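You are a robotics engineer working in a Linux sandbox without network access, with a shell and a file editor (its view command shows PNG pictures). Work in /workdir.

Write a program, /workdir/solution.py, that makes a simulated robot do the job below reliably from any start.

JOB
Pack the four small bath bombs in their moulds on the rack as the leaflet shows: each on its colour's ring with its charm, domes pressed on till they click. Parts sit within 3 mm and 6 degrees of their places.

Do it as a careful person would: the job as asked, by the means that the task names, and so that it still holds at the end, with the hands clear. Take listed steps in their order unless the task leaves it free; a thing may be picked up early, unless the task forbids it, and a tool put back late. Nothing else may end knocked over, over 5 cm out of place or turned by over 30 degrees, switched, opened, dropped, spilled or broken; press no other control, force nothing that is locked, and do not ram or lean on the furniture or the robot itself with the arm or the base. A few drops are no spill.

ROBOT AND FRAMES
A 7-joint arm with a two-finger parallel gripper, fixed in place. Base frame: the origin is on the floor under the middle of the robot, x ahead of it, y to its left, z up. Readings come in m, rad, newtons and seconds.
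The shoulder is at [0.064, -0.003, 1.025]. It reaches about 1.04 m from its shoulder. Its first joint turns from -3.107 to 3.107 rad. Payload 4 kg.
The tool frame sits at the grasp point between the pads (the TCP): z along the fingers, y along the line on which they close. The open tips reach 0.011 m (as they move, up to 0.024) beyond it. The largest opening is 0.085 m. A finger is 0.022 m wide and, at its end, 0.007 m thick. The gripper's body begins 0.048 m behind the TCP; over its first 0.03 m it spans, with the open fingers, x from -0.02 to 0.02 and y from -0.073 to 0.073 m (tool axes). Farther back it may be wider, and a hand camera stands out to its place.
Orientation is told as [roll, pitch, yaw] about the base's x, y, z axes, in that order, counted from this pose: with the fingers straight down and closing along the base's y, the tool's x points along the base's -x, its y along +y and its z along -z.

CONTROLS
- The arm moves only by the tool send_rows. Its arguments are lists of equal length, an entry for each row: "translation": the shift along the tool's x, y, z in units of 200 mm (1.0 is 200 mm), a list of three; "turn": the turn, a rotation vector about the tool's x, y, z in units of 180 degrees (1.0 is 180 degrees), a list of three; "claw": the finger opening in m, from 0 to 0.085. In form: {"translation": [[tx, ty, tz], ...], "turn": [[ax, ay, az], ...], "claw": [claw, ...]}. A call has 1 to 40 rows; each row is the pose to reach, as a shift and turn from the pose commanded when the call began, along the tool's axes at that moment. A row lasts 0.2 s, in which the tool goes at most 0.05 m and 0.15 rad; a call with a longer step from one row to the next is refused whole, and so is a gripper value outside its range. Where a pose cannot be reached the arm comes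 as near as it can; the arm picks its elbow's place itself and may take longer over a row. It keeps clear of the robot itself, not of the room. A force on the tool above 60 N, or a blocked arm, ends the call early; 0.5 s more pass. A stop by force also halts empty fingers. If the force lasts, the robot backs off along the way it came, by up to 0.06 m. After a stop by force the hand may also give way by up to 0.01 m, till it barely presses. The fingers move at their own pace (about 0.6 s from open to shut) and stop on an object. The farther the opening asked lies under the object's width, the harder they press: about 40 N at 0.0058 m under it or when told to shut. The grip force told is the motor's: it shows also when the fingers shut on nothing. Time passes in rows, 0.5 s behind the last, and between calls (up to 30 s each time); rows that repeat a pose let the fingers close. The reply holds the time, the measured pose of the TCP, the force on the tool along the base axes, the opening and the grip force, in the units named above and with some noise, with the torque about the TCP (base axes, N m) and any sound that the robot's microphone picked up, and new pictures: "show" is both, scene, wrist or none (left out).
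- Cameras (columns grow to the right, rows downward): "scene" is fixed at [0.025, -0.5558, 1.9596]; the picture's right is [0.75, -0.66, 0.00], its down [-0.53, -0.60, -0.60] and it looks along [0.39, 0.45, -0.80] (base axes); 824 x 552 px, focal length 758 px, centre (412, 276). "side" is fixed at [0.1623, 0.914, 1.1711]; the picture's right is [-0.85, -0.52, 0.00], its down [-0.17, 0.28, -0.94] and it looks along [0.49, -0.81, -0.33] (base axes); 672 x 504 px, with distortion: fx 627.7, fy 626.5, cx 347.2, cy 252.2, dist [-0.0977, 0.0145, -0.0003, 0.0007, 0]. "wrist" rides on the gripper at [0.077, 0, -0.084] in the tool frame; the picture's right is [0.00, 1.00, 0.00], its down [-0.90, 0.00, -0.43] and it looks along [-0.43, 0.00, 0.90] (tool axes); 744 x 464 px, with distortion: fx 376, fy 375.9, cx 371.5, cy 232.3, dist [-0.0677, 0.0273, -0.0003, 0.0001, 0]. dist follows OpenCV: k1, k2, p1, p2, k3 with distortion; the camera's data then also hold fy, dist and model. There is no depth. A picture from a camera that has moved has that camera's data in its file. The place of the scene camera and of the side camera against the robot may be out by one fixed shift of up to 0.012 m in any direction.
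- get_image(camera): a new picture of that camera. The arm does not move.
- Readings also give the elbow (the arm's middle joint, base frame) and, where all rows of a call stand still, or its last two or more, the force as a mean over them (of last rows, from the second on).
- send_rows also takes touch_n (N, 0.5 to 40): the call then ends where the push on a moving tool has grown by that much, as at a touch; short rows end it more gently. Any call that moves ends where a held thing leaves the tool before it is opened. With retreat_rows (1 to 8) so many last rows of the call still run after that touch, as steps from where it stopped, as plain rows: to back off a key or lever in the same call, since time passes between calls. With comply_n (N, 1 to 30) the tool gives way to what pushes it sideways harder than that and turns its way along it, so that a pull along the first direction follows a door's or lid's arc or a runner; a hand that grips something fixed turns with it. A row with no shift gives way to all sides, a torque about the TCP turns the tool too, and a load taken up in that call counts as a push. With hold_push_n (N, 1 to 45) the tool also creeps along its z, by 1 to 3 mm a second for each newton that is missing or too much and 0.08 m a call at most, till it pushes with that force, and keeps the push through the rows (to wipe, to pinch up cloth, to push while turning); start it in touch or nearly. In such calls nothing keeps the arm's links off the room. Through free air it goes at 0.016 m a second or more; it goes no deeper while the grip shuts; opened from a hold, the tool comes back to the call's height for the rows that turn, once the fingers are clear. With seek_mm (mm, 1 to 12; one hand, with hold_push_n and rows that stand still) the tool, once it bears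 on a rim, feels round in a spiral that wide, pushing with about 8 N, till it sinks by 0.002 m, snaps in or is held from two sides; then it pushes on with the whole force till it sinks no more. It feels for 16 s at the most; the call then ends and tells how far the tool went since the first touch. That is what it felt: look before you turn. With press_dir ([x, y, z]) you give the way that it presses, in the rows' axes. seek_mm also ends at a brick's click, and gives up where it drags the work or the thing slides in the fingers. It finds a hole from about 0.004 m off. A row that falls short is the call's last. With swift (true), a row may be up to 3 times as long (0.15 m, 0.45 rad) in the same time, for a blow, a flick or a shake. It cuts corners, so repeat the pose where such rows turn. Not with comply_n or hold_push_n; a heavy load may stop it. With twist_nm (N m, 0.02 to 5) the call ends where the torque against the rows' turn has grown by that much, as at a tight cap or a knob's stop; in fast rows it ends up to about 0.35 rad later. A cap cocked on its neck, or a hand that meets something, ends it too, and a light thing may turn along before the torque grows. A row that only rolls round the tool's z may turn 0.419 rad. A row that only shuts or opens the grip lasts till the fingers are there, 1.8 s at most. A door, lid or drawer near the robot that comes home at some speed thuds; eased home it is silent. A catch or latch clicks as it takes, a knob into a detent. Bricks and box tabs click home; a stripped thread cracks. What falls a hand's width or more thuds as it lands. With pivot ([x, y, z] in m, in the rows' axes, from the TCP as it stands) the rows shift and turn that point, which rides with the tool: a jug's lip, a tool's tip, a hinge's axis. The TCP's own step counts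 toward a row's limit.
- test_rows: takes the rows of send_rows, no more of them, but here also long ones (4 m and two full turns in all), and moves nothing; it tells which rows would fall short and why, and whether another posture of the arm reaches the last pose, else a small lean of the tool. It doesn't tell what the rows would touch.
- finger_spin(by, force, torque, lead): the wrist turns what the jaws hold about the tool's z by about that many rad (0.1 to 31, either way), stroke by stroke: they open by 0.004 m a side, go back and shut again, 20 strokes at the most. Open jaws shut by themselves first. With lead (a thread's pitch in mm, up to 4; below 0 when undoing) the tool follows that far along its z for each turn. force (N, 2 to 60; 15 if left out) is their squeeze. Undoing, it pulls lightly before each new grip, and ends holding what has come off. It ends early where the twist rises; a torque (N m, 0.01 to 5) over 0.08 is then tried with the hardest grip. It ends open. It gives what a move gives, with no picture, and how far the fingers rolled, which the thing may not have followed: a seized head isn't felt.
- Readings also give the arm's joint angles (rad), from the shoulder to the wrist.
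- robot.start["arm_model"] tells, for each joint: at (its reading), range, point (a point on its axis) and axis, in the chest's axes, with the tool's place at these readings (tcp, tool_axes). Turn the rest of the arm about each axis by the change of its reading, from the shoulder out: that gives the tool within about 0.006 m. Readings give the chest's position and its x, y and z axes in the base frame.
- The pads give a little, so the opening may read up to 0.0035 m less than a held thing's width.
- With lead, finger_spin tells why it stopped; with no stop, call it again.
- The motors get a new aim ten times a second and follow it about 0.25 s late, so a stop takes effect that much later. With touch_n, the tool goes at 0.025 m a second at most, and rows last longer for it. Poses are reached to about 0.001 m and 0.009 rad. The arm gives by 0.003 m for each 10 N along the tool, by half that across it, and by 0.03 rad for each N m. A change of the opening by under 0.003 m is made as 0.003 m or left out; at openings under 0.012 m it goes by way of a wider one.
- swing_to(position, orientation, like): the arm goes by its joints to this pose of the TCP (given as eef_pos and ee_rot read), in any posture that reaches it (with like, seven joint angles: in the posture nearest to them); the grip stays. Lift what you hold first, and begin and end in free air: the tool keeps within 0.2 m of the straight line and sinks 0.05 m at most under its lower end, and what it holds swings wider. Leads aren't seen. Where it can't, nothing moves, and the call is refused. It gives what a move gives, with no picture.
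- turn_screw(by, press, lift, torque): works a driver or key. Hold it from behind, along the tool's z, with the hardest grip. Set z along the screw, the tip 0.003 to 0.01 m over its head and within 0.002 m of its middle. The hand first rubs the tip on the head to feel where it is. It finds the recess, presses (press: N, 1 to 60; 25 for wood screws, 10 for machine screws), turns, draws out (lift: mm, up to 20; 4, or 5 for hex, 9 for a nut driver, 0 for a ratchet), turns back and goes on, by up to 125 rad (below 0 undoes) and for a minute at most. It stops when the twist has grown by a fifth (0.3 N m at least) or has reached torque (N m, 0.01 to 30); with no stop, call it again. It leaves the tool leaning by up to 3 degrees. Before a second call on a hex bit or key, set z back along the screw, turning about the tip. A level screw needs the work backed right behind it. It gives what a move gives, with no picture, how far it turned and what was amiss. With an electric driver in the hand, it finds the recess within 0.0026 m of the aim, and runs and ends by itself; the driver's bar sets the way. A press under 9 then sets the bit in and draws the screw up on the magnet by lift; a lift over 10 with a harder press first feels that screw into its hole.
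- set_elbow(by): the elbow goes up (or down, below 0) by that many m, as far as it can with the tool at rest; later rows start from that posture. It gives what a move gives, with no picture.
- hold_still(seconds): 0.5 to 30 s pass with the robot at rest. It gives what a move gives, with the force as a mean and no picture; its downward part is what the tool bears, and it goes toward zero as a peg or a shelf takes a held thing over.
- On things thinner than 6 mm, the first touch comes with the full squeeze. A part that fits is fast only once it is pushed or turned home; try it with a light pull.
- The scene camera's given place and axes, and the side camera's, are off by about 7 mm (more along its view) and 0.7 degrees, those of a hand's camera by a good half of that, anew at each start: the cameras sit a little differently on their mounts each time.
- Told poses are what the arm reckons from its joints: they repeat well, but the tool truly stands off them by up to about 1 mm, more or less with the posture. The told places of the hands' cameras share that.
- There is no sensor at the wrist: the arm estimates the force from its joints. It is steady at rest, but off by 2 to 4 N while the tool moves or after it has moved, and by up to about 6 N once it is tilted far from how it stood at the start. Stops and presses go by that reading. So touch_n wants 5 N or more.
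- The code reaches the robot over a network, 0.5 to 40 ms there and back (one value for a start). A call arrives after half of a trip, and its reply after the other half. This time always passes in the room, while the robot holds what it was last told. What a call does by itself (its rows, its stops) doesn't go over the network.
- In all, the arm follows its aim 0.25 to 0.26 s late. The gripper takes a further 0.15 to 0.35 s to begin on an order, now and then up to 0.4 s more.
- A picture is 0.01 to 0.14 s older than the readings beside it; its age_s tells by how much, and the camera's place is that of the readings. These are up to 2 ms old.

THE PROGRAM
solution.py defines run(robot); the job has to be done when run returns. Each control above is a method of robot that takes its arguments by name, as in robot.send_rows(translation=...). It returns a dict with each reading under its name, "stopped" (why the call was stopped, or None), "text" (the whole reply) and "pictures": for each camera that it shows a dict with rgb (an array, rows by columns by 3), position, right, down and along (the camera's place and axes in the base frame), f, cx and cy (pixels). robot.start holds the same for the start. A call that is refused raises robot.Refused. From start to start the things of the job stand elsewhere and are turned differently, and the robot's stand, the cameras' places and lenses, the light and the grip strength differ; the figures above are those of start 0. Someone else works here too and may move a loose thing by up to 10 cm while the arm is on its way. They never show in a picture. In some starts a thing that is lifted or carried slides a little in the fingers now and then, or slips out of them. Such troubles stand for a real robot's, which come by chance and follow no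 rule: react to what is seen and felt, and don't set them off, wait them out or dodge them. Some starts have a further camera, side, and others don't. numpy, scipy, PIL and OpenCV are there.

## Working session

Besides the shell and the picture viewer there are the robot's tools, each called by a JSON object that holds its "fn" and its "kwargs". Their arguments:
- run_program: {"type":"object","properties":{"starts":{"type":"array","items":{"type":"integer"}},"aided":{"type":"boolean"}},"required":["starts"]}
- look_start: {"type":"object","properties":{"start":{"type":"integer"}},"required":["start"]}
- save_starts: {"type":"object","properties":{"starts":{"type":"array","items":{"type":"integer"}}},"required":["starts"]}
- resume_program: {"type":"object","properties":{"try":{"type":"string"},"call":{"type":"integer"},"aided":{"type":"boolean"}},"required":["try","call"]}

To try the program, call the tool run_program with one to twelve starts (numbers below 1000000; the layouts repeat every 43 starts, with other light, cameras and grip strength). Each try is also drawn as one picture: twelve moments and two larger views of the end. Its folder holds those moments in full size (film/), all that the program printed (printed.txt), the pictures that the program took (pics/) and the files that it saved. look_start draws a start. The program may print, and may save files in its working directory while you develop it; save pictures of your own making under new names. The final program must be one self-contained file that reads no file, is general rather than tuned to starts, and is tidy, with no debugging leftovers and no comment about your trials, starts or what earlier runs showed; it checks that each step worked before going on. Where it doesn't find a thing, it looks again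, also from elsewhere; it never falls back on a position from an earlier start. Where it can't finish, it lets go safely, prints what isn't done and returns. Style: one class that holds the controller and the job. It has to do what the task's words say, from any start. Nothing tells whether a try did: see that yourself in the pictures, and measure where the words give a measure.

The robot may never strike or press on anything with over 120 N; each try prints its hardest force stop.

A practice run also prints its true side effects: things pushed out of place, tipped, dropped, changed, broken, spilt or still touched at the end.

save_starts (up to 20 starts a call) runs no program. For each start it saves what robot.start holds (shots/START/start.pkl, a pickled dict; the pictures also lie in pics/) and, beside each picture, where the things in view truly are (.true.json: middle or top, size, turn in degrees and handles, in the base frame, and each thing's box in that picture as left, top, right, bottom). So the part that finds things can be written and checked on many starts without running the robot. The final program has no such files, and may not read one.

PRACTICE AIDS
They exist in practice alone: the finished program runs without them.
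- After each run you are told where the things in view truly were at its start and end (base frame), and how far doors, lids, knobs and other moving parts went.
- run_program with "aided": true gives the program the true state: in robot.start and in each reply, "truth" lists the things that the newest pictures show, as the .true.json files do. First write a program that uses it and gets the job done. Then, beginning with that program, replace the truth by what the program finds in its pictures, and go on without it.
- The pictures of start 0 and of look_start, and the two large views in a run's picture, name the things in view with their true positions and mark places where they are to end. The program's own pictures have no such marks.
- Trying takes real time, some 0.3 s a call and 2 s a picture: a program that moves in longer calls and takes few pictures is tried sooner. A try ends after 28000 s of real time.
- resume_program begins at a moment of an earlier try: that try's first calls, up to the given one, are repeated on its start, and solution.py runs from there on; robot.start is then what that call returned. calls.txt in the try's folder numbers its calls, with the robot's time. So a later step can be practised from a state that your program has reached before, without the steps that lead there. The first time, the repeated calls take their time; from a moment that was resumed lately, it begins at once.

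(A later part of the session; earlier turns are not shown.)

```bash
cd /workdir && cat src/4_plan.py
```

```text
    # ------------------------------------------------------------------ planning views and grasps

    def look(self, target, distance, others=(), extent=(0.035, 0.035), without=None, wrist=None):
        """Take a shot of a place: from above, or from another side than the other shots; wrist asks for a roll."""
        ways = np.vstack([UP] + [circle(np.sin(slant), np.cos(slant), 12) for slant in np.array([15, 30, 45]) * DEG])
        yaw, pitch, outward = combinations(np.arange(0, 360, 15), [25, 12, 0], [0, 12, 25]).T * DEG
        hinge = unit(np.cross(target - SHOULDER, UP))
        turns = rot(outward[:, None] * hinge) @ rot(yaw[:, None] * UP) @ rot(pitch[:, None] * [0, 1, 0]) @ FINGERS_DOWN
        way, turn = combinations(range(len(ways)), range(len(turns))).astype(int).T
        ways, turns = ways[way], turns[turn]
        eyes = target + distance * ways
        places = eyes - turns @ CAMERA_AT
        local = (target + circle(1.0, count=8) * [*extent, 0] - eyes[:, None]) @ turns @ CAMERA_AXES
        x, y = np.moveaxis(local[..., :2] / np.maximum(local[..., 2:], 1e-3), -1, 0)
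        outside = np.max([abs(x) - 0.85, -0.55 - y, y - 0.2, 0 * x], 0)
        shade = np.linalg.norm((places - 0.11 * turns[:, :, 2] - target)[:, :2], axis=1)
        slack = self.slack(places, turns)
        unwanted = (0.3 if wrist is None else 5) * self.wrist_travel(places, turns, wrist)
        cost = (30 * outside.mean(1) + (x * x + y * y).mean(1) + 1.5 * np.exp(-(shade / 0.08) ** 2)
                + (np.arccos(ways[:, 2]) / (50 * DEG if others else 25 * DEG)) ** 2 + 2 * ramp(slack, 1, 0.4)
                + unwanted + 0.5 * tilt(turns @ FINGERS_DOWN) ** 2)
        for shot in others:
            cost += 5 * np.exp(-(np.linalg.norm(ways - unit(shot.eye.p - target), axis=1) / 0.55) ** 2)
        best = np.argsort(np.where(slack > 0.4, cost, cost + 100))[:500]
        obstacles = self.obstacles(without)
        sight = target + ways[best, None] * np.arange(0.035, 0.12, 0.015)[:, None]
        cost = (cost[best] + 100 * (slack[best] <= 0.4) + 3 * ramp(self.gap(sight, obstacles).min(1), 0.012, -0.005)
                + 200 * ramp(self.hand_gap(places[best], turns[best], OPEN, self.obstacles()), 0.015, -0.05)
                + 50 * ramp(self.hand_gap(places[best], turns[best], OPEN, self.keep_outs), 0.0, -0.05))
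        k = best[cost.argmin()]
        self.travel(pose(places[k], turns[k]), show="wrist")
        return self.snap()

    def snap(self):
        """A shot from where the hand is, with the picture that came with the last move if there is one."""
        if self.picture is None:
            self.picture = self.robot.get_image(camera="wrist")["pictures"]["wrist"]
        return self.develop(self.picture)

    def contacts(self, name, closing):
        """For each closing direction across a part: the outermost contacts (along, across), two on each side."""
        kind = self.kind(name)
        if kind != "charm":
            return np.tile(RADIUS[kind] * np.array([(1, 0), (1, 0), (-1, 0), (-1, 0)]), (len(closing), 1, 1))
        outline = self.charm_model(name).edges[0]
        along, across = closing @ outline.T, np.cross(UP, closing) @ outline.T
        found = []
        for side in (1, -1):
            extreme = side * (side * along).max(1)
            touching = np.where(abs(along - extreme[:, None]) < 0.25 * MM, across, np.nan)
            found += [np.c_[extreme, np.nanmin(touching, 1)], np.c_[extreme, np.nanmax(touching, 1)]]
        return np.stack(found, 1)

    def grasps(self, part):
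        """The ways to take a part where it lies: tool poses in the part's frame, with widths and costs."""
        charm = self.kind(part.name) == "charm"
        low, high = GRIP_BAND[self.kind(part.name)]
        spin, pitch = combinations(np.arange(0, 360, 5 if charm else 10), np.arange(-180, 180, 7.5)).T * DEG
        closing = np.c_[np.cos(spin), np.sin(spin), 0 * spin]
        across = np.cross(UP, closing)
        approach = -np.cos(pitch)[:, None] * UP + np.sin(pitch)[:, None] * across
        turns = np.stack([np.cross(closing, approach), closing, approach], -1)
        contacts = self.contacts(part.name, closing)
        width = contacts[:, 0, 0] - contacts[:, 2, 0]
        skew = np.maximum(contacts[:, 0, 1] - contacts[:, 3, 1], contacts[:, 2, 1] - contacts[:, 1, 1]).clip(0) / width
        points = contacts[..., :1] * closing[:, None] + contacts[..., 1:] * across[:, None] + UP * (low + high) / 2
        usable = ((approach @ part.R[2] < -np.cos(MOST_SLANT)) & (abs(closing @ part.R[2]) < 0.45) & (skew < 0.25)
                  & (self.slack(part.p, part.R @ turns) > 0.2))
        depths = np.array([1.3, 0.8, 0.5, 0.15] + [-0.15] * charm) * (high - low) / 2
        shifts = np.array([-8, -4, 0, 4, 8] if charm else [0]) * MM
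        k, depth, shift = combinations(np.flatnonzero(usable), depths, shifts).T
        k = k.astype(int)
        turns, width, points = turns[k], width[k], points[k]
        tips = points.mean(1) + turns[:, :, 2] * depth[:, None] + turns[:, :, 0] * shift[:, None]
        band = np.linspace(low - high, high - low, 16)[:, None] / 2 * UP
        on_pad = (points[:, :, None] + band - tips[:, None, None]) @ turns[:, None]
        cover = ((abs(on_pad[..., 0]) < 10 * MM) & (on_pad[..., 2] < 0)).mean(2).min(1) * (high - low)
        cost = ((skew[k] / 0.12) ** 2 + (np.maximum(8 * MM - cover, 0) / (2.5 * MM)) ** 2 + (shift / (8 * MM)) ** 2
                + 0.5 * (tilt(turns @ FINGERS_DOWN) / (45 * DEG)) ** 2)
        keep = cover > 2.9 * MM
        places = tips - turns[:, :, 2] * self.tip(width)[:, None]
        return Record(p=places[keep], R=turns[keep], width=width[keep], cost=cost[keep])

    def pose_cost(self, places, turns):
        slack = self.slack(places, turns)
        slant = tilt(turns @ FINGERS_DOWN)
        return np.where((slack > 0.45) & (slant < MOST_SLANT), (slant / (25 * DEG)) ** 2 + 2 * ramp(slack, 1, 0.45), np.inf)

    def room_cost(self, places, turns, width, spare, obstacles):
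        """The cost of how near the hand comes to things, with the fingers on a part and open round it."""
        near = [thing for thing in obstacles if self.gap(places[::20], [thing]).min() < 0.13]
        gap = np.minimum(self.hand_gap(places, turns, width, near), self.hand_gap(places, turns, width + spare, near))
        return (np.where(gap > 0.3 * MM, 4 * ramp(gap, 3 * MM, 0) ** 2 + 0.5 * ramp(gap, 8 * MM, 0), np.inf)
                + 20 * ramp(self.hand_gap(places, turns, width + spare, self.keep_outs), 0, -0.03))

    def surface_points(self, name):
        """Points that span a part, in its own frame."""
        kind = self.kind(name)
        if kind == "charm":
            return self.charm_model(name).corners
        return np.vstack([circle(radius * MM, z * MM, 12) for radius, z in OUTER_CIRCLES[kind]])

    def seat_targets(self, part, seat):
        """Poses on the seat, each with its turns; a charm may also go in turned wrongly, to be taken again from above."""
        period = 360 / SYMMETRY.get(part.name, 24)
        yaws = np.union1d(np.arange(0, 360, period), np.arange(0, 360, 15))
        costs = np.where(yaws % period == 0, 0, np.inf if self.on_seat(part, seat) else 8)
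        return [Record(p=seat.p, R=seat.R, yaws=yaws * DEG, costs=costs + lift / MM, lift=lift, seated=True)
                for lift in np.array([0, 1.5, 3, 5]) * MM]

    def rest_targets(self, part):
        """Poses on a free spot, more upright than the part is now or turned about, to take it anew from there."""
        spots = np.append(part.p[:2], self.table + TRAY_FLOOR)[None]
        if self.tray:
            lane = combinations([17 * MM], np.arange(-0.1, 0.11, 0.025), [TRAY_FLOOR - TRAY_RIM])
            spots = np.vstack([spots, placed(self.tray, lane)])
        obstacles, rim = self.obstacles(part), circle(RADIUS[self.kind(part.name)], 10 * MM, 12)
        room = (np.minimum(self.gap(spots[:, None] + rim, obstacles).min(1), 5 * MM)
                + 0.1 * np.minimum(self.gap(spots + UP * 0.05, obstacles), 0.04)
                - 0.003 * np.linalg.norm(spots - SHOULDER, axis=1) - MM * (np.arange(len(spots)) == 0))
        turns = [np.eye(3), part.R] + [rot([lean, 0, 0]) @ rot(UP * spin) for lean, spin in
                                       combinations([45, 75, 82, 90], np.arange(0, 360, 15)) * DEG
                                       if lean < tilt(part.R) - 20 * DEG]
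        yaws, points = np.arange(0, 360, 20) * DEG, self.surface_points(part.name)
        return [Record(p=spots[room.argmax()] - UP * (points @ R[2]).min(), R=R, yaws=yaws, lift=lift, seated=False,
                       costs=0 * yaws + 15 + tilt(R) / (4 * DEG) + lift / (2 * MM))
                for R in turns for lift in (0, 3 * MM, 6 * MM)]

    def plan(self, part, seat):
        """The cheapest grasp and target for a part: on its seat if the hand can do that, else on a free spot."""
        grasps, obstacles = self.grasps(part), self.obstacles(part)
        places, turns = placed(part, grasps.p), part.R @ grasps.R
        grasps.cost += self.pose_cost(places, turns) + 0.1 * self.wrist_travel(places, turns)
        grasps.spare = np.zeros(len(places))
        usable = np.flatnonzero(np.isfinite(grasps.cost))
        for k in np.array_split(usable, len(usable) // 1000 + 1) if len(usable) else []:
            wide, narrow = (self.room_cost(places[k], turns[k], grasps.width[k], spare, obstacles) for spare in SPARES)
            grasps.cost[k] += np.minimum(wide, narrow + 1)
            grasps.spare[k] = np.where(wide < narrow + 1, *SPARES)
        best = Record(cost=1e3, grasp=None)
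        for target in self.seat_targets(part, seat) + self.rest_targets(part):
            slant = tilt(target.R @ grasps.R @ FINGERS_DOWN)
            hopeful = (slant < MOST_SLANT) & (grasps.cost + target.costs.min() < best.cost)
            if hopeful.any():
                best = self.pair_up(Record(**{key: v[hopeful] for key, v in vars(grasps).items()}), target, obstacles, best)
        return best if best.grasp else None

    def pair_up(self, grasps, target, obstacles, best):
        """Improve on a plan with some grasp and some turn of this target; pairs are checked from the likeliest on."""
        beneath = [thing for thing in obstacles if self.gap(target.p - UP * np.arange(0, 0.08, 0.004)[:, None], [thing]).min() < 0]
        offsets, turns, middle = grasps.p @ target.R.T, target.R @ grasps.R, target.p + UP * target.lift
        spins = rot(target.yaws[:, None] * UP)
        places, spun = middle + offsets @ np.swapaxes(spins, 1, 2), spins[:, None] @ turns
        costs = grasps.cost + target.costs[:, None] + self.pose_cost(places, spun)
        bounds = costs + self.room_cost(middle + offsets, turns, grasps.width, RELEASE, beneath)
        order = np.argsort(bounds, axis=None)
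        for start in range(0, min(len(order), 30000), 500):
            t, g = np.unravel_index(order[start:start + 500], costs.shape)
            if bounds[t[0], g[0]] > best.cost - 0.3:
                break
            total = costs[t, g] + self.room_cost(places[t, g], spun[t, g], grasps.width[g], RELEASE, obstacles)
            t, g = t[total.argmin()], g[total.argmin()]
            if total.min() < best.cost:
                best = Record(grasp=pose(grasps.p[g], grasps.R[g]), width=grasps.width[g], spare=grasps.spare[g], cost=total.min(),
                              target=Record(p=target.p, R=spins[t] @ target.R, lift=target.lift, seated=target.seated))
        return best
```

```bash
cd /workdir && cat src/5_job.py
```

```text
    # ------------------------------------------------------------------ finding things

    def lookouts(self):
        """Shots from high over the table, a stretch at a time."""
        for y, yaw in ((0.0, -20), (0.2, -10), (-0.25, -45), (0.35, 10), (-0.1, -100)):
            self.travel(pose([0.56 - 0.2 * abs(y), y, SHOULDER[2] + 0.075],
                             rot(UP * yaw * DEG) @ rot([0, 5 * DEG, 0]) @ FINGERS_DOWN), show="wrist")
            yield self.snap()

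    def survey(self):
        """Find the rack and the leaflet, and what to keep out of. False if there is no rack to be seen."""
        for shot in self.lookouts():
            if self.rack is None:
                rack = self.spot_rack(shot, self.table + np.arange(-0.045, 0.09, 0.03))
                if rack is None:
                    continue
                self.balance_white(shot, rack)
                self.rack, first = self.fit_rack(shot, rack, 0.03)[0], shot
                self.table = self.rack.p[2] - RACK_HEIGHT
            self.leaflet = self.spot_leaflet(shot)
            if self.leaflet:
                break
        if self.rack is None:
            return False
        self.keep_outs = [self.block(pose(self.rack.p + [ahead + 0.5, left, 0]), [0.5, half], height)
                          for ahead, left, half, height in ((0.11, 0, 1, 0.05), (0.12, -0.38, 0.28, 0.16), (0.25, 0, 1, 0.45))]
        self.calibrate([first])
        return True

    def calibrate(self, shots):
        """Measure the camera's mount on the rings, and the table's height by touching the rack's middle."""
        for _ in range(3):
            for distance, wrist in ((0.3, 2.6), (0.24, 1.4), (0.3, 0.0), (0.25, -1.4)):
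                shots.append(self.look(self.rack.p, distance, shots[1:], (0.085, 0.085), wrist=wrist))
                self.track_rack(shots[-1:])
            shots = [shot for shot in shots if self.fit_rack(shot, self.rack)[1] > 0.5] or shots
            seen, support = self.fit_mount(shots, self.rack, 0.02)
            if support > 0.6 and len(shots) > 2:
                break
            shots = shots[-1:]
        self.rack, self.table = pose(seen.p, seen.R), seen.p[2] - RACK_HEIGHT
        self.balance_white(shots[-1], seen)
        height = self.feel(0 * UP, 12 * MM)
        if height is not None and abs(height) < 6 * MM:
            seen.p[2] += height - abs(self.tool.R[2, :2]) @ [11 * MM, 7 * MM]
            self.fit_mount(shots, seen, 0.1 * MM)
            self.rack.p[2], self.table = seen.p[2], seen.p[2] - RACK_HEIGHT
        self.rise(0.03)

    def feel(self, spot, beyond):
        """Bring the shut fingertips down on a spot in the rack's frame. Gives how far above it they touched, or None."""
        point = placed(self.rack, spot)
        yaw, outward = combinations(np.arange(0, 360, 15), np.arange(0, 30, 2)).T * DEG
        turns = rot(outward[:, None] * unit(np.cross(point - SHOULDER, UP))) @ rot(yaw[:, None] * UP) @ FINGERS_DOWN
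        places = point - self.tip(0) * turns[:, :, 2]
        k = np.argmin(self.pose_cost(places, turns) + self.room_cost(places + 0.02 * UP, turns, 0, 0, self.obstacles())
                      + 0.01 * self.wrist_travel(places, turns))
        if not self.come_over(pose(places[k] + 0.03 * UP, turns[k]), 0.0):
            return None
        goal = pose(placed(self.rack, spot) - self.tip(0) * self.tool.R[:, 2], self.tool.R)
        if self.move(pose(goal.p + 0.01 * UP, goal.R), touch_n=TOUCH_N):
            self.move(pose(goal.p - beyond * UP, goal.R), 2 * MM, touch_n=TOUCH_N)
        height = self.tool.p[2] - goal.p[2]
        return height if self.stopped or height > 3 * MM - beyond else None

    def come_over(self, goal, opening=OPEN):
        """Go to a pose over the rack, following the rack if it is moved meanwhile. Gives a shot from there, or None."""
        local, looked = joined(inverse(self.rack), goal), False
        for _ in range(5):
            if not self.travel(joined(self.rack, local), opening, show="wrist"):
                break
            shot = self.snap()
            if not self.track_rack([shot]) and not looked:
                looked = self.find_rack_again()
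            elif np.linalg.norm(placed(self.rack, local.p) - self.tool.p) < 8 * MM:
                return shot
        return None

    def carry_along(self, old, new, half):
        """A rack or tray has moved: so have the parts on it."""
        change = joined(new, inverse(old))
        for part in self.parts:
            if (abs((part.p - old.p) @ old.R)[:2] < half).all() and not (self.held and part is self.held.part):
                vars(part).update(vars(joined(change, part)))

    def track_rack(self, shots):
        """Find the rack anew in the last of these shots that shows it. False if none does."""
        for shot in reversed(shots):
            rack, support = self.fit_rack(shot, self.rack)
            if support < 0.4:
                rack = self.spot_rack(shot, [self.rack.p[2]])
                rack, support = self.fit_rack(shot, rack) if rack else (None, 0)
            if support >= 0.4:
                self.carry_along(self.rack, rack, RACK_HALF)
                self.rack = rack
                return True
        return False

    def find_rack_again(self):
        """The rack is not in the hand's view any more: look for it from above, then from high up."""
        return (self.track_rack([self.look(self.rack.p, 0.32, extent=(0.12, 0.12))])
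                or any(self.track_rack([shot]) for shot in self.lookouts()))

    def track_tray(self, shot):
        tray = self.tray and self.fit_tray(shot, self.tray) or self.spot_tray(shot)
        if tray and self.tray:
            self.carry_along(self.tray, tray, TRAY_HALF)
        self.tray = tray or self.tray

    def stations(self):
        """Where to look for parts: on both sides of the rack, then all round."""
        return [np.append(self.rack.p[:2] + shift, self.table) for shift in
                ((-0.03, -0.29), (-0.06, 0.27), (-0.06, 0.0), (-0.08, 0.5), (0.1, 0.0), (-0.06, -0.5), (0.1, -0.25))]

    def take_stock(self, middle, wanted=None):
        """Look at a stretch of the table from two sides and note the loose parts; gives doubtful ones of the wanted name."""
        shots, doubtful = [], []
        for distance in (0.33, 0.3):
            shots.append(self.look(middle, distance, shots, (0.09, 0.18)))
        if middle[1] > self.rack.p[1] + 0.1:
            self.track_tray(shots[0])
        for name in dict.fromkeys(self.part_name(*step) for step in STEPS if step not in self.packed):
            for place in self.spot_parts(name, shots, middle, 0.25):
                found = self.fit_part(name, shots, pose(place), LOOSE, search=True)
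                if found and found.support > 0.7 and getattr(found, "misfit", 0) < 1.6 and self.is_plausible(name, found):
                    self.note(Record(name=name, p=found.p, R=found.R))
                    if name not in RIMS:
                        break
                elif name == wanted and self.is_plausible(name, pose(place)):
                    doubtful.append(Record(name=name, **vars(pose(place))))
        return doubtful[:3]

    def is_plausible(self, name, found):
        """Whether a loose part can lie there: at a likely height, and not where a cup or a packed part is."""
        height = found.p[2] - self.table - HALF_HEIGHT[self.kind(name)]
        highest = 72 * MM if self.on_rack(found.p) else 30 * MM if name in SYMMETRY else 12 * MM
        taken = [part for part in self.parts if self.is_packed(part) and part.name == name
                 or name == "dome" and part.name == "cup"]
        printed = self.leaflet is not None and (found.p - self.leaflet.p) @ self.leaflet.R[:, 2] < 10 * MM and (
            abs((found.p - self.leaflet.p) @ self.leaflet.R[:, 0] - LEAFLET_MIDDLE[0]) < LEAFLET_HALF[0])
        return (-6 * MM < height < highest and not printed
                and all(np.linalg.norm((part.p - found.p)[:2]) > 30 * MM for part in taken))

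    def note(self, part):
        """Enter a part in the list, in place of what was known of it."""
        self.parts = [other for other in self.parts if other.name != part.name or self.is_packed(other)
                      or part.name in RIMS and np.linalg.norm(other.p - part.p) > 30 * MM] + [part]

    def is_packed(self, part):
        return any(part is other for other in self.packed.values())

    def on_rack(self, point):
        return (abs((point - self.rack.p) @ self.rack.R)[:2] < RACK_HALF + 10 * MM).all()

    def inspect(self, part, settled=False):
        """Measure a part from close by; a settled one is known to a few millimetres and degrees. False if it is not there."""
        shots, found = [], None
        while len(shots) < (6 if part.name in SYMMETRY else 4) and not self.is_certain(found, len(shots)):
            shots.append(self.look(part.p, 0.18, shots, without=part))
            if len(shots) == 1 and self.on_rack(part.p):
                self.track_rack(shots)
            if len(shots) < 2 + (part.name in SYMMETRY and not settled):
                continue
            found = self.fit_part(part.name, shots, part, NEAR) if settled else None
            if not self.is_certain(found, len(shots)):
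                places = self.spot_parts(part.name, shots, part.p, 0.03) + [part.p]
                found = self.fit_part(part.name, shots, pose(places[0], part.R), LOOSE, search=True) or found
            if found and not self.is_plausible(part.name, found) or not (found or places[1:]):
                return False
        if found:
            part.p, part.R = found.p, found.R
        return found is not None

    @staticmethod
    def is_certain(found, views):
        """Whether a fit leaves no doubt of the way a charm lies or of where a ball's hole is."""
        if hasattr(found, "views"):
            return len(found.views) >= min(views, 2) and found.lead > 0.15 and found.misfit < POOR_FIT + 0.1 * max(views - 2, 0)
        return found is not None and (getattr(found, "sure", True) or views > 2)

    def find(self, name, near):
        """The loose part of this name that is nearest to a place, measured afresh; None if none is found anywhere."""
        near = near.copy()
        for station in [None, near] + self.stations():
            doubtful = [] if station is None else self.take_stock(np.append(station[:2], self.table), name)
            known = [part for part in self.parts if part.name == name and not self.is_packed(part)]
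            for part in sorted(known, key=lambda other: np.linalg.norm(other.p - near)) + doubtful:
                there = self.inspect(part)
                self.parts = [other for other in self.parts if other is not part]
                if there:
                    self.note(part)
                    return part
                if station is None:
                    near[:] = part.p
                    break
        return None

    # ------------------------------------------------------------------ handling

    def seat(self, name, colour):
        return joined(self.rack, pose(RINGS[colour] + UP * SEAT_HEIGHT[self.kind(name)]))

    @staticmethod
    def on_seat(part, seat):
        return np.linalg.norm(part.p - seat.p) < 6 * MM and tilt(part.R) < 20 * DEG

    def misplacement(self, part, colour):
        """How far a part is from its seat, as a share of what is allowed; a charm's lean is the least sure figure."""
        seat = self.seat(part.name, colour)
        return max(np.linalg.norm(part.p - seat.p) / PLACE_TOLERANCE,
                   self.turn_between(part.name, seat.R, part.R, 0.65) / TURN_TOLERANCE)

    @staticmethod
    def way_out(tool):
        """The steepest way up that runs along the pads."""
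        return unit(UP - tool.R[:, 1] * tool.R[2, 1])

    def back_off(self, part):
        self.move(pose(self.tool.p + self.way_out(self.tool) * self.depth(part), self.tool.R), 8 * MM)

    def depth(self, part):
        """From how far above the hand comes down slowly on a part."""
        return 2 * HALF_HEIGHT[self.kind(part.name)] + 10 * MM

    def is_still_there(self, part):
        seen = self.fit_part(part.name, [self.snap()], part, SHIFTED)
        return seen is not None and np.linalg.norm(seen.p - part.p) < 2.5 * MM

    def see_in_hand(self, shot):
        """Measure how the held part sits in the fingers now."""
        local = Record(**{**vars(shot), "eye": joined(inverse(self.tool), shot.eye)})
        name = self.held.part.name
        seen = self.fit_part(name, [local], self.held.pose, RIM_IN_HAND if name in RIMS else IN_HAND)
        if self.is_certain(seen, 1):
            self.held.pose = pose(seen.p, seen.R)

    def pick(self, part, plan, wary):
        """Close the fingers on a part. False if it has been moved meanwhile or is not felt between them."""
        goal = joined(part, plan.grasp)
        if not self.travel(pose(goal.p + self.way_out(goal) * self.depth(part), goal.R), plan.width + plan.spare):
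            return False
        self.move(goal, 5 * MM, touch_n=TOUCH_N, show="wrist")
        expected = joined(inverse(self.tool), part)
        if np.linalg.norm(self.tool.p - goal.p) < 2.5 * MM and (not wary or self.is_still_there(part)):
            self.set_claw(plan.width - SQUEEZE)
            if self.grip > 8 and abs(self.width - plan.width) < 4.5 * MM:
                expected.p[1] = inverse(plan.grasp).p[1]
                self.held = Record(part=part, pose=expected, width=max(plan.width, self.width),
                                   points=placed(expected, self.surface_points(part.name)))
                return True
            self.set_claw(plan.width + plan.spare)
        self.back_off(part)
        return False

    def holding(self):
        """Whether the part is still between the fingers; if not, it is noted as lying under them."""
        if self.held and (self.grip < 4 or "left the tool" in (self.stopped or "")):
            self.held.part.p = np.append(self.tool.p[:2], self.table + 0.03)
            self.held = None
        return self.held is not None

    def put(self, target, colour):
        """Carry the held part to its target and let go of it there. False unless it now sits on its seat."""
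        part = self.held.part
        seated = target.seated and self.put_on_seat(target, colour)
        if not seated and self.holding():
            self.lay_down(Record(p=part.p, R=part.R, lift=0) if target.seated else target)
        if not self.holding():
            return False
        self.let_go()
        return seated

    def over(self, target):
        """The tool's pose with the held part some way above a target."""
        goal = joined(target, inverse(self.held.pose))
        return pose(goal.p + UP * self.depth(self.held.part), goal.R)

    def put_on_seat(self, target, colour):
        """Lower the held part into its seat, trying a little to each side where it meets an edge. False if it stays out."""
        name, turn = self.held.part.name, self.rack.R.T @ target.R
        for nudge in [0 * UP, 0 * UP] + list(circle(1.3 * MM, count=4)):
            shot = self.holding() and self.come_over(self.over(pose(self.aim(name, colour), self.rack.R @ turn)))
            if self.holding() and shot:
                self.see_in_hand(shot)
                if self.set_down(pose(self.aim(name, colour) + nudge, self.rack.R @ turn), target.lift):
                    return True
        return False

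    def lay_down(self, target):
        """Set the held part down on a spot off the rack, or where it hangs if the arm does not get there."""
        for _ in range(2):
            if self.holding() and self.travel(self.over(target), show="wrist") and self.holding():
                self.see_in_hand(self.snap())
                self.set_down(target, target.lift)
                return
        if self.holding():
            self.lower()

    def lower(self):
        """Bring the held part straight down till it rests on something."""
        height = placed(self.tool, self.held.points)[:, 2].min() - self.table
        self.move(pose(self.tool.p - UP * height, self.tool.R), touch_n=TOUCH_N)

    def let_go(self):
        held, self.held = self.held, None
        vars(held.part).update(vars(joined(self.tool, held.pose)))
        self.set_claw(held.width + RELEASE)
        self.back_off(held.part)

    def aim(self, name, colour):
        """Where a part has to go: a charm's peg aims between its seat and the hole of the ball."""
        seat = self.seat(name, colour).p
        if name in SYMMETRY:
            seat[:2] += 0.6 * (placed(self.packed["ball", colour], UP * BALL_RADIUS / 2) - seat)[:2]
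        return seat

    def set_down(self, target, lift):
        """Lower the held part on its target, or to within lift of it. False if it meets something before it is there."""
        turn = target.R @ self.held.pose.R.T
        goal = pose(target.p - turn @ self.held.pose.p, turn)
        above = pose(goal.p + UP * 12 * MM, goal.R)
        for _ in range(3):
            self.move(above, 5 * MM, touch_n=TOUCH_N)
            if self.stopped or np.linalg.norm((self.tool.p - above.p)[:2]) < 0.5 * MM:
                break
        if not self.stopped:
            self.move(pose(goal.p + UP * (lift - 1.5 * MM), goal.R), 2 * MM, touch_n=TOUCH_N)
        return self.tool.p[2] < goal.p[2] + lift + 3 * MM

    def press(self, dome, colour):
        """Feel for a dome on its seat, and press it down with the shut fingertips till it clicks. False if it isn't there."""
        clicks = self.clicks
        height = self.feel(RINGS[colour] + UP * (SEAT_HEIGHT["dome"] + HALF_HEIGHT["dome"]), 8 * MM)
        if height is not None:
            dome.p, dome.R = self.seat("dome", colour).p + UP * max(height, 0), self.rack.R
            spot, rest = self.tool, self.force[2]
            for _ in range(14 if height < 6 * MM else 0):
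                if self.clicks > clicks or self.force[2] - rest > PRESS_N or not self.move(
                        pose(np.append(spot.p[:2], self.tool.p[2] - 4 * MM), spot.R)):
                    break
        self.rise(0.05)
        return height is not None

    # ------------------------------------------------------------------ the job

    @staticmethod
    def part_name(stage, colour):
        return {"ball": colour + " ball", "charm": CHARMS[colour]}.get(stage, stage)

    def bring(self, stage, colour):
        """Get one part on its seat, and a dome pressed on. False if that did not work out."""
        name, part, balked, clicks = self.part_name(stage, colour), None, 0, self.clicks
        near = self.tray.p if self.tray and stage not in RIMS else self.seat(name, colour).p
        for attempt in range(ATTEMPTS + 1):
            part = part or self.find(name, near)
            if part is None:
                return False
            if self.clicks > clicks if stage == "dome" else self.misplacement(part, colour) < min(0.7 + 0.04 * attempt, 1):
                self.packed[stage, colour] = part
                return True
            plan = self.plan(part, self.seat(name, colour)) if attempt < ATTEMPTS else None
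            wary = balked < 2 and not (stage == "dome" and self.on_rack(part.p))
            picked = plan is not None and self.pick(part, plan, wary)
            balked = 0 if picked else balked + 1
            settled = picked and self.put(plan.target, colour)
            seat, near = self.seat(name, colour), part.p
            if stage == "dome":
                known = self.clicks > clicks or np.linalg.norm((near - seat.p)[:2]) < 25 * MM and self.press(part, colour)
            else:
                known = settled and self.inspect(part, True)
            part = part if known else None
        return False

    def review(self, stage):
        """Look over a finished step; a part that has left its seat since counts as loose again."""
        shots = []
        for _ in range(2):
            shots.append(self.look(self.rack.p + UP * SEAT_HEIGHT[stage], 0.22, shots, (0.07, 0.07)))
        self.track_rack(shots)
        for colour in CHARMS:
            part = self.packed[stage, colour]
            seen = self.fit_part(part.name, shots, part, NEAR)
            if seen is None or self.misplacement(Record(name=part.name, p=seen.p, R=seen.R), colour) > 0.8:
                del self.packed[stage, colour]
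                if self.inspect(part, True) and self.misplacement(part, colour) < 1:
                    self.packed[stage, colour] = part

    def finish(self, stage):
        """Do one step of the leaflet on all four rings, the far ones first. False if a ring is left without its part."""
        for _ in range(3):
            todo = [colour for colour in CHARMS if (stage, colour) not in self.packed]
            todo.sort(key=lambda colour: -self.seat(stage, colour).p[0])
            if not all([self.bring(stage, colour) for colour in todo]):
                return False
            if stage != "dome":
                self.review(stage)
            if all((stage, colour) in self.packed for colour in CHARMS):
                return True
        return False

    def pack(self):
        self.go_home()
        if self.survey():
            for station in self.stations()[:2]:
                self.take_stock(station)
            for stage in STAGES:
                if not self.finish(stage):
                    break

    def run(self):
        try:
            self.pack()
        except (ArithmeticError, ValueError, cv2.error) as error:
            print("A measurement could not be worked out:", error)
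        if self.holding():
            self.lower()
            self.let_go()
        self.go_home()
        self.set_claw(OPEN)
        undone = [f"{stage} on the {colour} ring" for stage, colour in STEPS if (stage, colour) not in self.packed]
        print("Not done: " + ", ".join(undone) if undone else "All four bath bombs are packed.")


def run(robot):
    BathBombPacker(robot).run()
```

```bash
cd /workdir && cat tmp/dbg.py && cat tmp/rp.py && ls runs | tail -30
```

```text
# ---------------------------------------------------------------- practice only
import pickle, time, traceback


class Recorder:
    def __init__(s, robot):
        s.robot, s.start, s.Refused, s.log = robot, robot.start, robot.Refused, []
        s.keep('start', {}, robot.start)

    def keep(s, name, kw, r):
        r = dict(r)
        r['pictures'] = {k: {a: b for a, b in v.items() if a != 'rgb'} for k, v in (r.get('pictures') or {}).items()}
        s.log.append((name, kw, r))

    def __getattr__(s, name):
        def call(**kw):
            try:
                r = getattr(s.robot, name)(**kw)
            except s.Refused as e:
                s.log.append((name, kw, {'refused': str(e)})); print('!! REFUSED', name, e); raise
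            s.keep(name, kw, r)
            return r
        return call


def mm(v): return str(np.round(np.asarray(v) * 1000, 1).tolist()).replace(' ', '')


class Debug(BathBombPacker):
    truth, now, events = [], 0, []

    def say(s, *a, loud=False):
        line = f'{len(s.robot.log) - 1:3d} {s.now:5.0f} ' + ' '.join(map(str, a))
        print(line)
        if loud: s.events.append(line)

    def absorb(s, r):
        super().absorb(r); s.now = r['time']
        if r.get('truth'): s.truth = r['truth']
        for l in r.get('text', '').splitlines():
            if l.startswith('heard'): s.say('    ', l, loud='snap' not in l)
        if s.stopped and 'as much as was asked' not in s.stopped: s.say('  ! stopped', s.stopped[:70], loud=True)

    def tr(s, name, p):
        T = [t for t in s.truth if all(w in t['name'].split() for w in name.split()) and 'large' not in t['name']]
        return min(T, key=lambda t: np.linalg.norm(t['centre'] - p)) if T else None

    def cmp(s, name, q):
        t = s.tr(name, q.p); o = f'{name} {mm(q.p)} t{tilt(q.R) / DEG:.1f}' + (f' y{heading(q.R) / DEG:.0f}' if name in SYMMETRY else '')
        return o + (f" | err {mm(q.p - t['centre'])} t{t['tilt']}" + (f" y{t['yaw']:.0f}" if name in SYMMETRY else '') if t else '')

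    def survey(s):
        r = super().survey()
        if r: s.say('rack', mm(s.rack.p), round(heading(s.rack.R) / DEG, 1), 'table', mm(s.table), 'mount', mm(s.mount), 'white', s.white, 'leaflet', s.leaflet and mm(s.leaflet.p))
        return r

    def travel(s, goal, *a, **k):
        r = super().travel(goal, *a, **k)
        if not r: s.say('  ! travel failed', mm(goal.p), mm(s.tool.p - goal.p), loud=not s.stopped)
        return r

    def go_home(s):
        s.say('  home', loud=bool(s.rack) and len(s.packed) < 16); return super().go_home()

    def fit_mount(s, shots, *a):
        r = super().fit_mount(shots, *a); s.say('  mount', len(shots), round(r[1], 2), mm(s.mount), loud=r[1] < .6); return r

    def holding(s):
        was = s.held; r = super().holding()
        if was and not r: s.say('  ! lost', was.part.name, mm(s.tool.p), loud=True)
        return r

    def feel(s, p, b):
        r = super().feel(p, b); s.say('  feel', r and mm(r), mm(s.tool.p + s.tip(0) * s.tool.R[:, 2] - placed(s.rack, p)), 'lean', round(tilt(s.tool.R @ FINGERS_DOWN) / DEG), s.force); return r

    def take_stock(s, m, *a):
        r = super().take_stock(m, *a); s.say('stock', mm(m), 'tray', s.tray and mm(s.tray.p), loud=len(s.packed) > 0)
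        for q in s.parts:
            if np.linalg.norm((q.p - m)[:2]) < .3 and not s.is_packed(q): s.say('     ', s.cmp(q.name, q))
        return r

    def track_rack(s, shots):
        old = s.rack; r = super().track_rack(shots)
        if not r or np.linalg.norm(s.rack.p - old.p) > .0007: s.say('  rack', r, mm(s.rack.p - old.p), loud=not r or np.linalg.norm(s.rack.p - old.p) > .003 and len(s.packed) > 0)
        return r

    def fit_part(s, name, shots, guess, spread, search=False):
        s.last = f = super().fit_part(name, shots, guess, spread, search); s.nviews = len(shots)
        return f

    def qual(s):
        return ' '.join(f'{k}={float(v):.2f}' for k, v in vars(s.last).items() if k not in ('p','R','views')) + f" n{len(getattr(s.last, 'views', ''))}" if s.last else 'none'

    def inspect(s, part, *a, **k):
        r = super().inspect(part, *a, **k); s.say('  inspect', r, s.nviews, s.cmp(part.name, part), s.qual(), loud=not r); return r

    def misplacement(s, part, colour):
        m = super().misplacement(part, colour); seat = s.seat(part.name, colour)
        if m < 100 and np.linalg.norm(part.p - seat.p) < .02:
            s.say('  misplacement', part.name, round(m, 2), mm(part.p - seat.p), round(s.turn_between(part.name, seat.R, part.R) / DEG, 1), loud=m > .7)
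        return m

    def plan(s, part, seat):
        t = time.process_time(); r = super().plan(part, seat)
        if r:
            g = joined(part, r.grasp); e = joined(r.target, r.grasp)
            s.say(f'  plan cost {r.cost:.1f} w {mm(r.width)} spare {mm(r.spare)} lean {tilt(g.R @ FINGERS_DOWN) / DEG:.0f}->{tilt(e.R @ FINGERS_DOWN) / DEG:.0f}',
                  f'seated {r.target.seated} lift {mm(r.target.lift)} cpu {time.process_time() - t:.1f}', loud=not r.target.seated)
        else: s.say('  ! no plan', part.name, loud=True)
        return r

    def see_in_hand(s, shot):
        e = s.held.pose; super().see_in_hand(shot); r = s.held.pose; n = s.held.part.name
        s.say('  in hand', mm(r.p - e.p), round(s.turn_between(n, r.R, e.R) / DEG, 1), s.qual(), s.cmp(n, joined(s.tool, r)))

    def is_still_there(s, part):
        r = super().is_still_there(part); s.say('  at grasp', r, s.last and mm(s.last.p - part.p), s.qual(), s.cmp(part.name, part), loud=not r); return r

    def set_claw(s, o):
        super().set_claw(o); s.say('    claw', mm(o), mm(s.width), s.grip)

    def pick(s, part, plan, *a):
        r = super().pick(part, plan, *a)
        if not r: s.say('  ! pick failed', part.name, loud=True)
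        return r

    def move(s, goal, *a, **k):
        r = super().move(goal, *a, **k)
        if k.get('touch_n') or s.force[2] > 8: s.say('    guarded', 'free' if r else 'TOUCH', mm(s.tool.p - goal.p), s.force)
        return r

    def set_down(s, target, *a):
        r = super().set_down(target, *a); s.say('  set down', r, mm(joined(s.tool, s.held.pose).p - target.p), loud=not r); return r

    def press(s, d, seat):
        c = s.clicks; r = super().press(d, seat); s.say('  press', r, s.clicks - c, loud=s.clicks == c); return r

    def review(s, st):
        s.say('REVIEW', st); super().review(st)

    def bring(s, stage, colour):
        s.say('BRING', stage, colour); r = super().bring(stage, colour)
        if not r: s.say('!! FAILED', stage, colour, loud=True)
        return r


def run(robot):
    rec = Recorder(robot); b = Debug(rec)
    try:
        b.run()
    except Exception:
        print(traceback.format_exc()[-600:])
    print('EVENTS'); print('\n'.join(e[:110] for e in b.events[:14])); print('packed', len(b.packed), 'calls', len(rec.log), 'pics', sum(bool(r.get('pictures')) for _, _, r in rec.log), 'time', b.now)
    pickle.dump(rec.log, open('log.pkl', 'wb'))
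# replay helpers
from tmp.off import *
from PIL import Image
def getlog(run): return pickle.load(open(f'runs/{run}/log.pkl','rb'))
def pic(run,L,k):
    import glob
    F=sorted(glob.glob(f'runs/{run}/pics/*_wrist.png'),key=lambda f:int(f.split('/')[-1].split('_')[0]))
    return np.array(Image.open(F[sum('wrist' in (r.get('pictures') or {}) for _,_,r in L[:k])]).convert('RGB'))
def sheet(run,ks,out='tmp/a.png',cols=2,k=1):
    L=getlog(run); ims=[pic(run,L,i) for i in ks]; ims+=[ims[0]*0]*(-len(ims)%cols)
    im=np.vstack([np.hstack(ims[i:i+cols]) for i in range(0,len(ims),cols)])
    Image.fromarray(cv2.resize(im,None,fx=k,fy=k,interpolation=cv2.INTER_AREA)).save(out)
def reply(run,L,k):
    r=dict(L[k][2]); r['pictures']={c:dict(v,rgb=pic(run,L,k)) for c,v in r['pictures'].items() if c=='wrist'}
    return r
class Stop(Exception): pass
class Replay:
    class Refused(Exception): pass
    def __init__(s,run,until=10**9): s.run=run; s.L=getlog(run); s.k=0; s.until=until; s.start=reply(run,s.L,0)
    def __getattr__(s,name):
        def call(**kw):
            s.k+=1
            if s.k>s.until or s.k>=len(s.L): raise Stop()
            assert s.L[s.k][0]==name,(s.k,name)
            if 'refused' in s.L[s.k][2]: raise s.Refused(s.L[s.k][2]['refused'])
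            return reply(s.run,s.L,s.k)
        return call
012_start13
012_start14
012_start17
012_start18
012_start29
012_start39
012_start41
012_start42
012_start5
013_start3
014_start3
014_start38
015_start2
015_start3
015_start38
015_start5
016_start1
016_start13
016_start17
016_start18
016_start42
016_start5
017_start10
017_start15
017_start17
017_start19
017_start21
017_start26
017_start29
017_start8
```

```bash
cd /workdir && cat tmp/tp.py tmp/t11.py && grep -n "heart" runs/017_start21/printed.txt | head -40
```

```text
# planner on truth scenes
from tmp.off import *
from tmp.summ import truth
import sys
def scene(i):
    T=truth(i); b=blank(); b.parts=[]; b.held=None; b.packed={}; b.claw=.085; b.width=.085
    b.tool=pose([.5,0,1.0],rot(UP*-.5)@FINGERS_DOWN)
    for t in T:
        n=t['name'].split(); R=rot(UP*t['yaw']*DEG)
        if 'rack' in n: b.rack=pose(np.add(t['centre'],[0,0,.009]),R)
        elif 'charm' in n: b.parts.append(Record(name=n[1],p=np.array(t['centre']),R=R,t=t))
        elif 'ball' in n and 'small' in n: b.parts.append(Record(name=n[1]+' ball',p=np.array(t['centre']),R=R,t=t))
        elif n[0]=='mould' and n[1] in RIMS: b.parts.append(Record(name=n[1],p=np.array(t['centre']),R=R,t=t))
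    B=np.array([p.p for p in b.parts if 'ball' in p.name]); d=B[B[:,1].argmax()]-B[B[:,1].argmin()]; R=rot(UP*(np.arctan2(d[1],d[0])-np.pi/2))
    b.tray=pose(np.append(B.mean(0)[:2],.75)-R@[.027,0,0],R)
    b.leaflet=None
    b.keep_outs=[b.block(pose(b.rack.p + [ahead + 0.5, left, 0]), [0.5, half], height) for ahead, left, half, height in ((0.11, 0, 1, 0.05), (0.12, -0.38, 0.28, 0.16), (0.25, 0, 1, 0.45))]
    return b
if __name__=='__main__':
  for i in map(int,sys.argv[1:]):
    b=scene(i); order=sorted(CHARMS,key=lambda c:-b.seat('cup',c).p[0])
    for st in STAGES:
        o=f'{i} {st}: '
        for c in order:
            n=b.part_name(st,c); L=[p for p in b.parts if p.name==n and not b.is_packed(p)]
            if not L: continue
            seat=b.seat(n,c); p=min(L,key=lambda q:np.linalg.norm(q.p-seat.p)); t=time.time(); r=b.plan(p,seat)
            if r:
                g=joined(p,r.grasp); e=joined(r.target,r.grasp)
                o+=f'[c{r.cost:.1f} w{r.width*1e3:.0f} l{tilt(g.R@FINGERS_DOWN)/DEG:.0f}>{tilt(e.R@FINGERS_DOWN)/DEG:.0f} tip{(g.p+g.R[:,2]*b.tip(r.width))[2]*1e3:.0f} {r.target.seated} {time.time()-t:.1f}s] '
            else: o+='[NONE] '
            p.p,p.R=seat.p,seat.R; b.packed[st,c]=p
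        print(o)
from tmp.rp import *
def at(run,k):
    "packer calibrated as in the run"
    import re
    t=open(f'runs/{run}/printed.txt').read(); m=re.search(r'rack (\[[^\]]*\]) (\S+) table \S+ mount (\[[^\]]*\]) white \[([^\]]*)\]',t)
    b=blank(); b.parts=[]; b.held=None; b.packed={}; b.rack=pose(np.array(eval(m[1]))/1e3,rot(UP*float(m[2])*DEG)); b.table=b.rack.p[2]-.018; b.mount=np.array(eval(m[3]))/1e3; b.white=np.array(m[4].split(),float)
    L=getlog(run); return b,[dev(b,reply(run,L,i)) for i in k]
if __name__=='__main__':
  for c,k in (('yellow',(78,79)),('pink',(90,91)),('blue',(102,103))):
    b,S=at('013_start3',k); seat=b.seat('ball',c); f=b.fit_part(c+' ball',S,seat,NEAR); print(c,(f.p-seat.p)*1e3,lean_to(f.R[:,2])/DEG,f.support)
    ims=[]
    for s in S:
        im=cv2.resize(s.raw,None,fx=5,fy=5,interpolation=cv2.INTER_CUBIC); o=(-.4,-.4)
        draw(im,s,b.ball_outline(s,f),(255,0,0),5,o); draw(im,s,placed(f,circle(HOLE_RADIUS,BALL_RADIUS)),(0,0,255),5,o)
        u,v=(b.project(s,f.p)*5).astype(int); ims.append(np.pad(im,((400,400),(400,400),(0,0)))[v+50:v+750,u+50:u+750])
    if c!='blue': R=globals().get('R',[])+[np.hstack(ims)]
  Image.fromarray(np.vstack(R)).save('tmp/a.png')
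  for k in (22,35,49,61,20,33,47,59):
    b,(s,)=at('013_start3',[k]); t=min([t for t in s.truth if 'cup' in t['name']],key=lambda t:np.linalg.norm(t['centre']-b.tool.p))
    g=pose(np.add(t['centre'],[0,.0014,0])); f=b.fit_part('cup',[s],g,NEAR); print(k,f and ((f.p-g.p).round(4)*1e3,round(tilt(f.R)/DEG,1),f.support))
180:146   423       heart [551.8,360.4,751.7] t100.0 y-42 | err [-2.2,2.4,-3.3] t90 y-156
183:149   434   inspect True 3 heart [553.6,359.4,755.3] t92.4 y-158 | err [-0.4,1.4,0.3] t90 y-156 misfit=0.83 support=0.85 lead=0.23 n3
184:149   434   ! no plan heart
185:152   444   inspect True 3 heart [553.1,358.6,754.4] t83.9 y-157 | err [-0.9,0.6,-0.6] t90 y-156 misfit=0.78 support=0.85 lead=0.44 n3
186:152   444   ! no plan heart
187:155   454   inspect True 3 heart [554.3,359.3,754.9] t88.7 y-170 | err [0.3,1.3,-0.1] t90 y-156 misfit=0.79 support=0.85 lead=0.24 n3
188:155   454   ! no plan heart
189:159   470   inspect True 4 heart [553.7,358.4,754.4] t89.0 y-161 | err [-0.3,0.4,-0.6] t90 y-156 misfit=0.91 support=0.81 lead=0.22 n4
190:159   470   ! no plan heart
191:162   481   inspect True 3 heart [553.5,358.9,755.0] t84.4 y-164 | err [-0.5,0.9,-0.0] t90 y-156 misfit=0.83 support=0.83 lead=0.19 n3
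192:162   481   ! no plan heart
193:165   492   inspect True 3 heart [554.1,359.1,755.0] t88.2 y-170 | err [0.1,1.1,0.0] t90 y-156 misfit=0.84 support=0.82 lead=0.25 n3
194:165   492   ! no plan heart
195:168   502   inspect True 3 heart [554.1,358.9,754.6] t87.5 y-166 | err [0.1,0.9,-0.4] t90 y-156 misfit=0.79 support=0.83 lead=0.30 n3
196:168   502   ! no plan heart
197:171   512   inspect True 3 heart [554.1,359.1,754.9] t88.7 y-168 | err [0.1,1.1,-0.1] t90 y-156 misfit=0.81 support=0.82 lead=0.25 n3
198:171   512   ! no plan heart
199:174   522   inspect True 3 heart [553.9,359.2,754.5] t86.2 y-165 | err [-0.1,1.2,-0.5] t90 y-156 misfit=0.80 support=0.86 lead=0.24 n3
200:174   522   ! no plan heart
201:178   537   inspect True 4 heart [553.8,358.5,754.8] t88.9 y-165 | err [-0.2,0.5,-0.2] t90 y-156 misfit=0.81 support=0.80 lead=0.35 n4
202:178   537   ! no plan heart
203:181   548   inspect True 3 heart [554.0,359.0,755.0] t88.7 y-168 | err [0.0,1.0,-0.0] t90 y-156 misfit=0.77 support=0.84 lead=0.28 n3
242:149   434   ! no plan heart
243:152   444   ! no plan heart
244:155   454   ! no plan heart
245:159   470   ! no plan heart
246:162   481   ! no plan heart
247:165   492   ! no plan heart
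248:168   502   ! no plan heart
249:171   512   ! no plan heart
250:174   522   ! no plan heart
251:178   537   ! no plan heart
```

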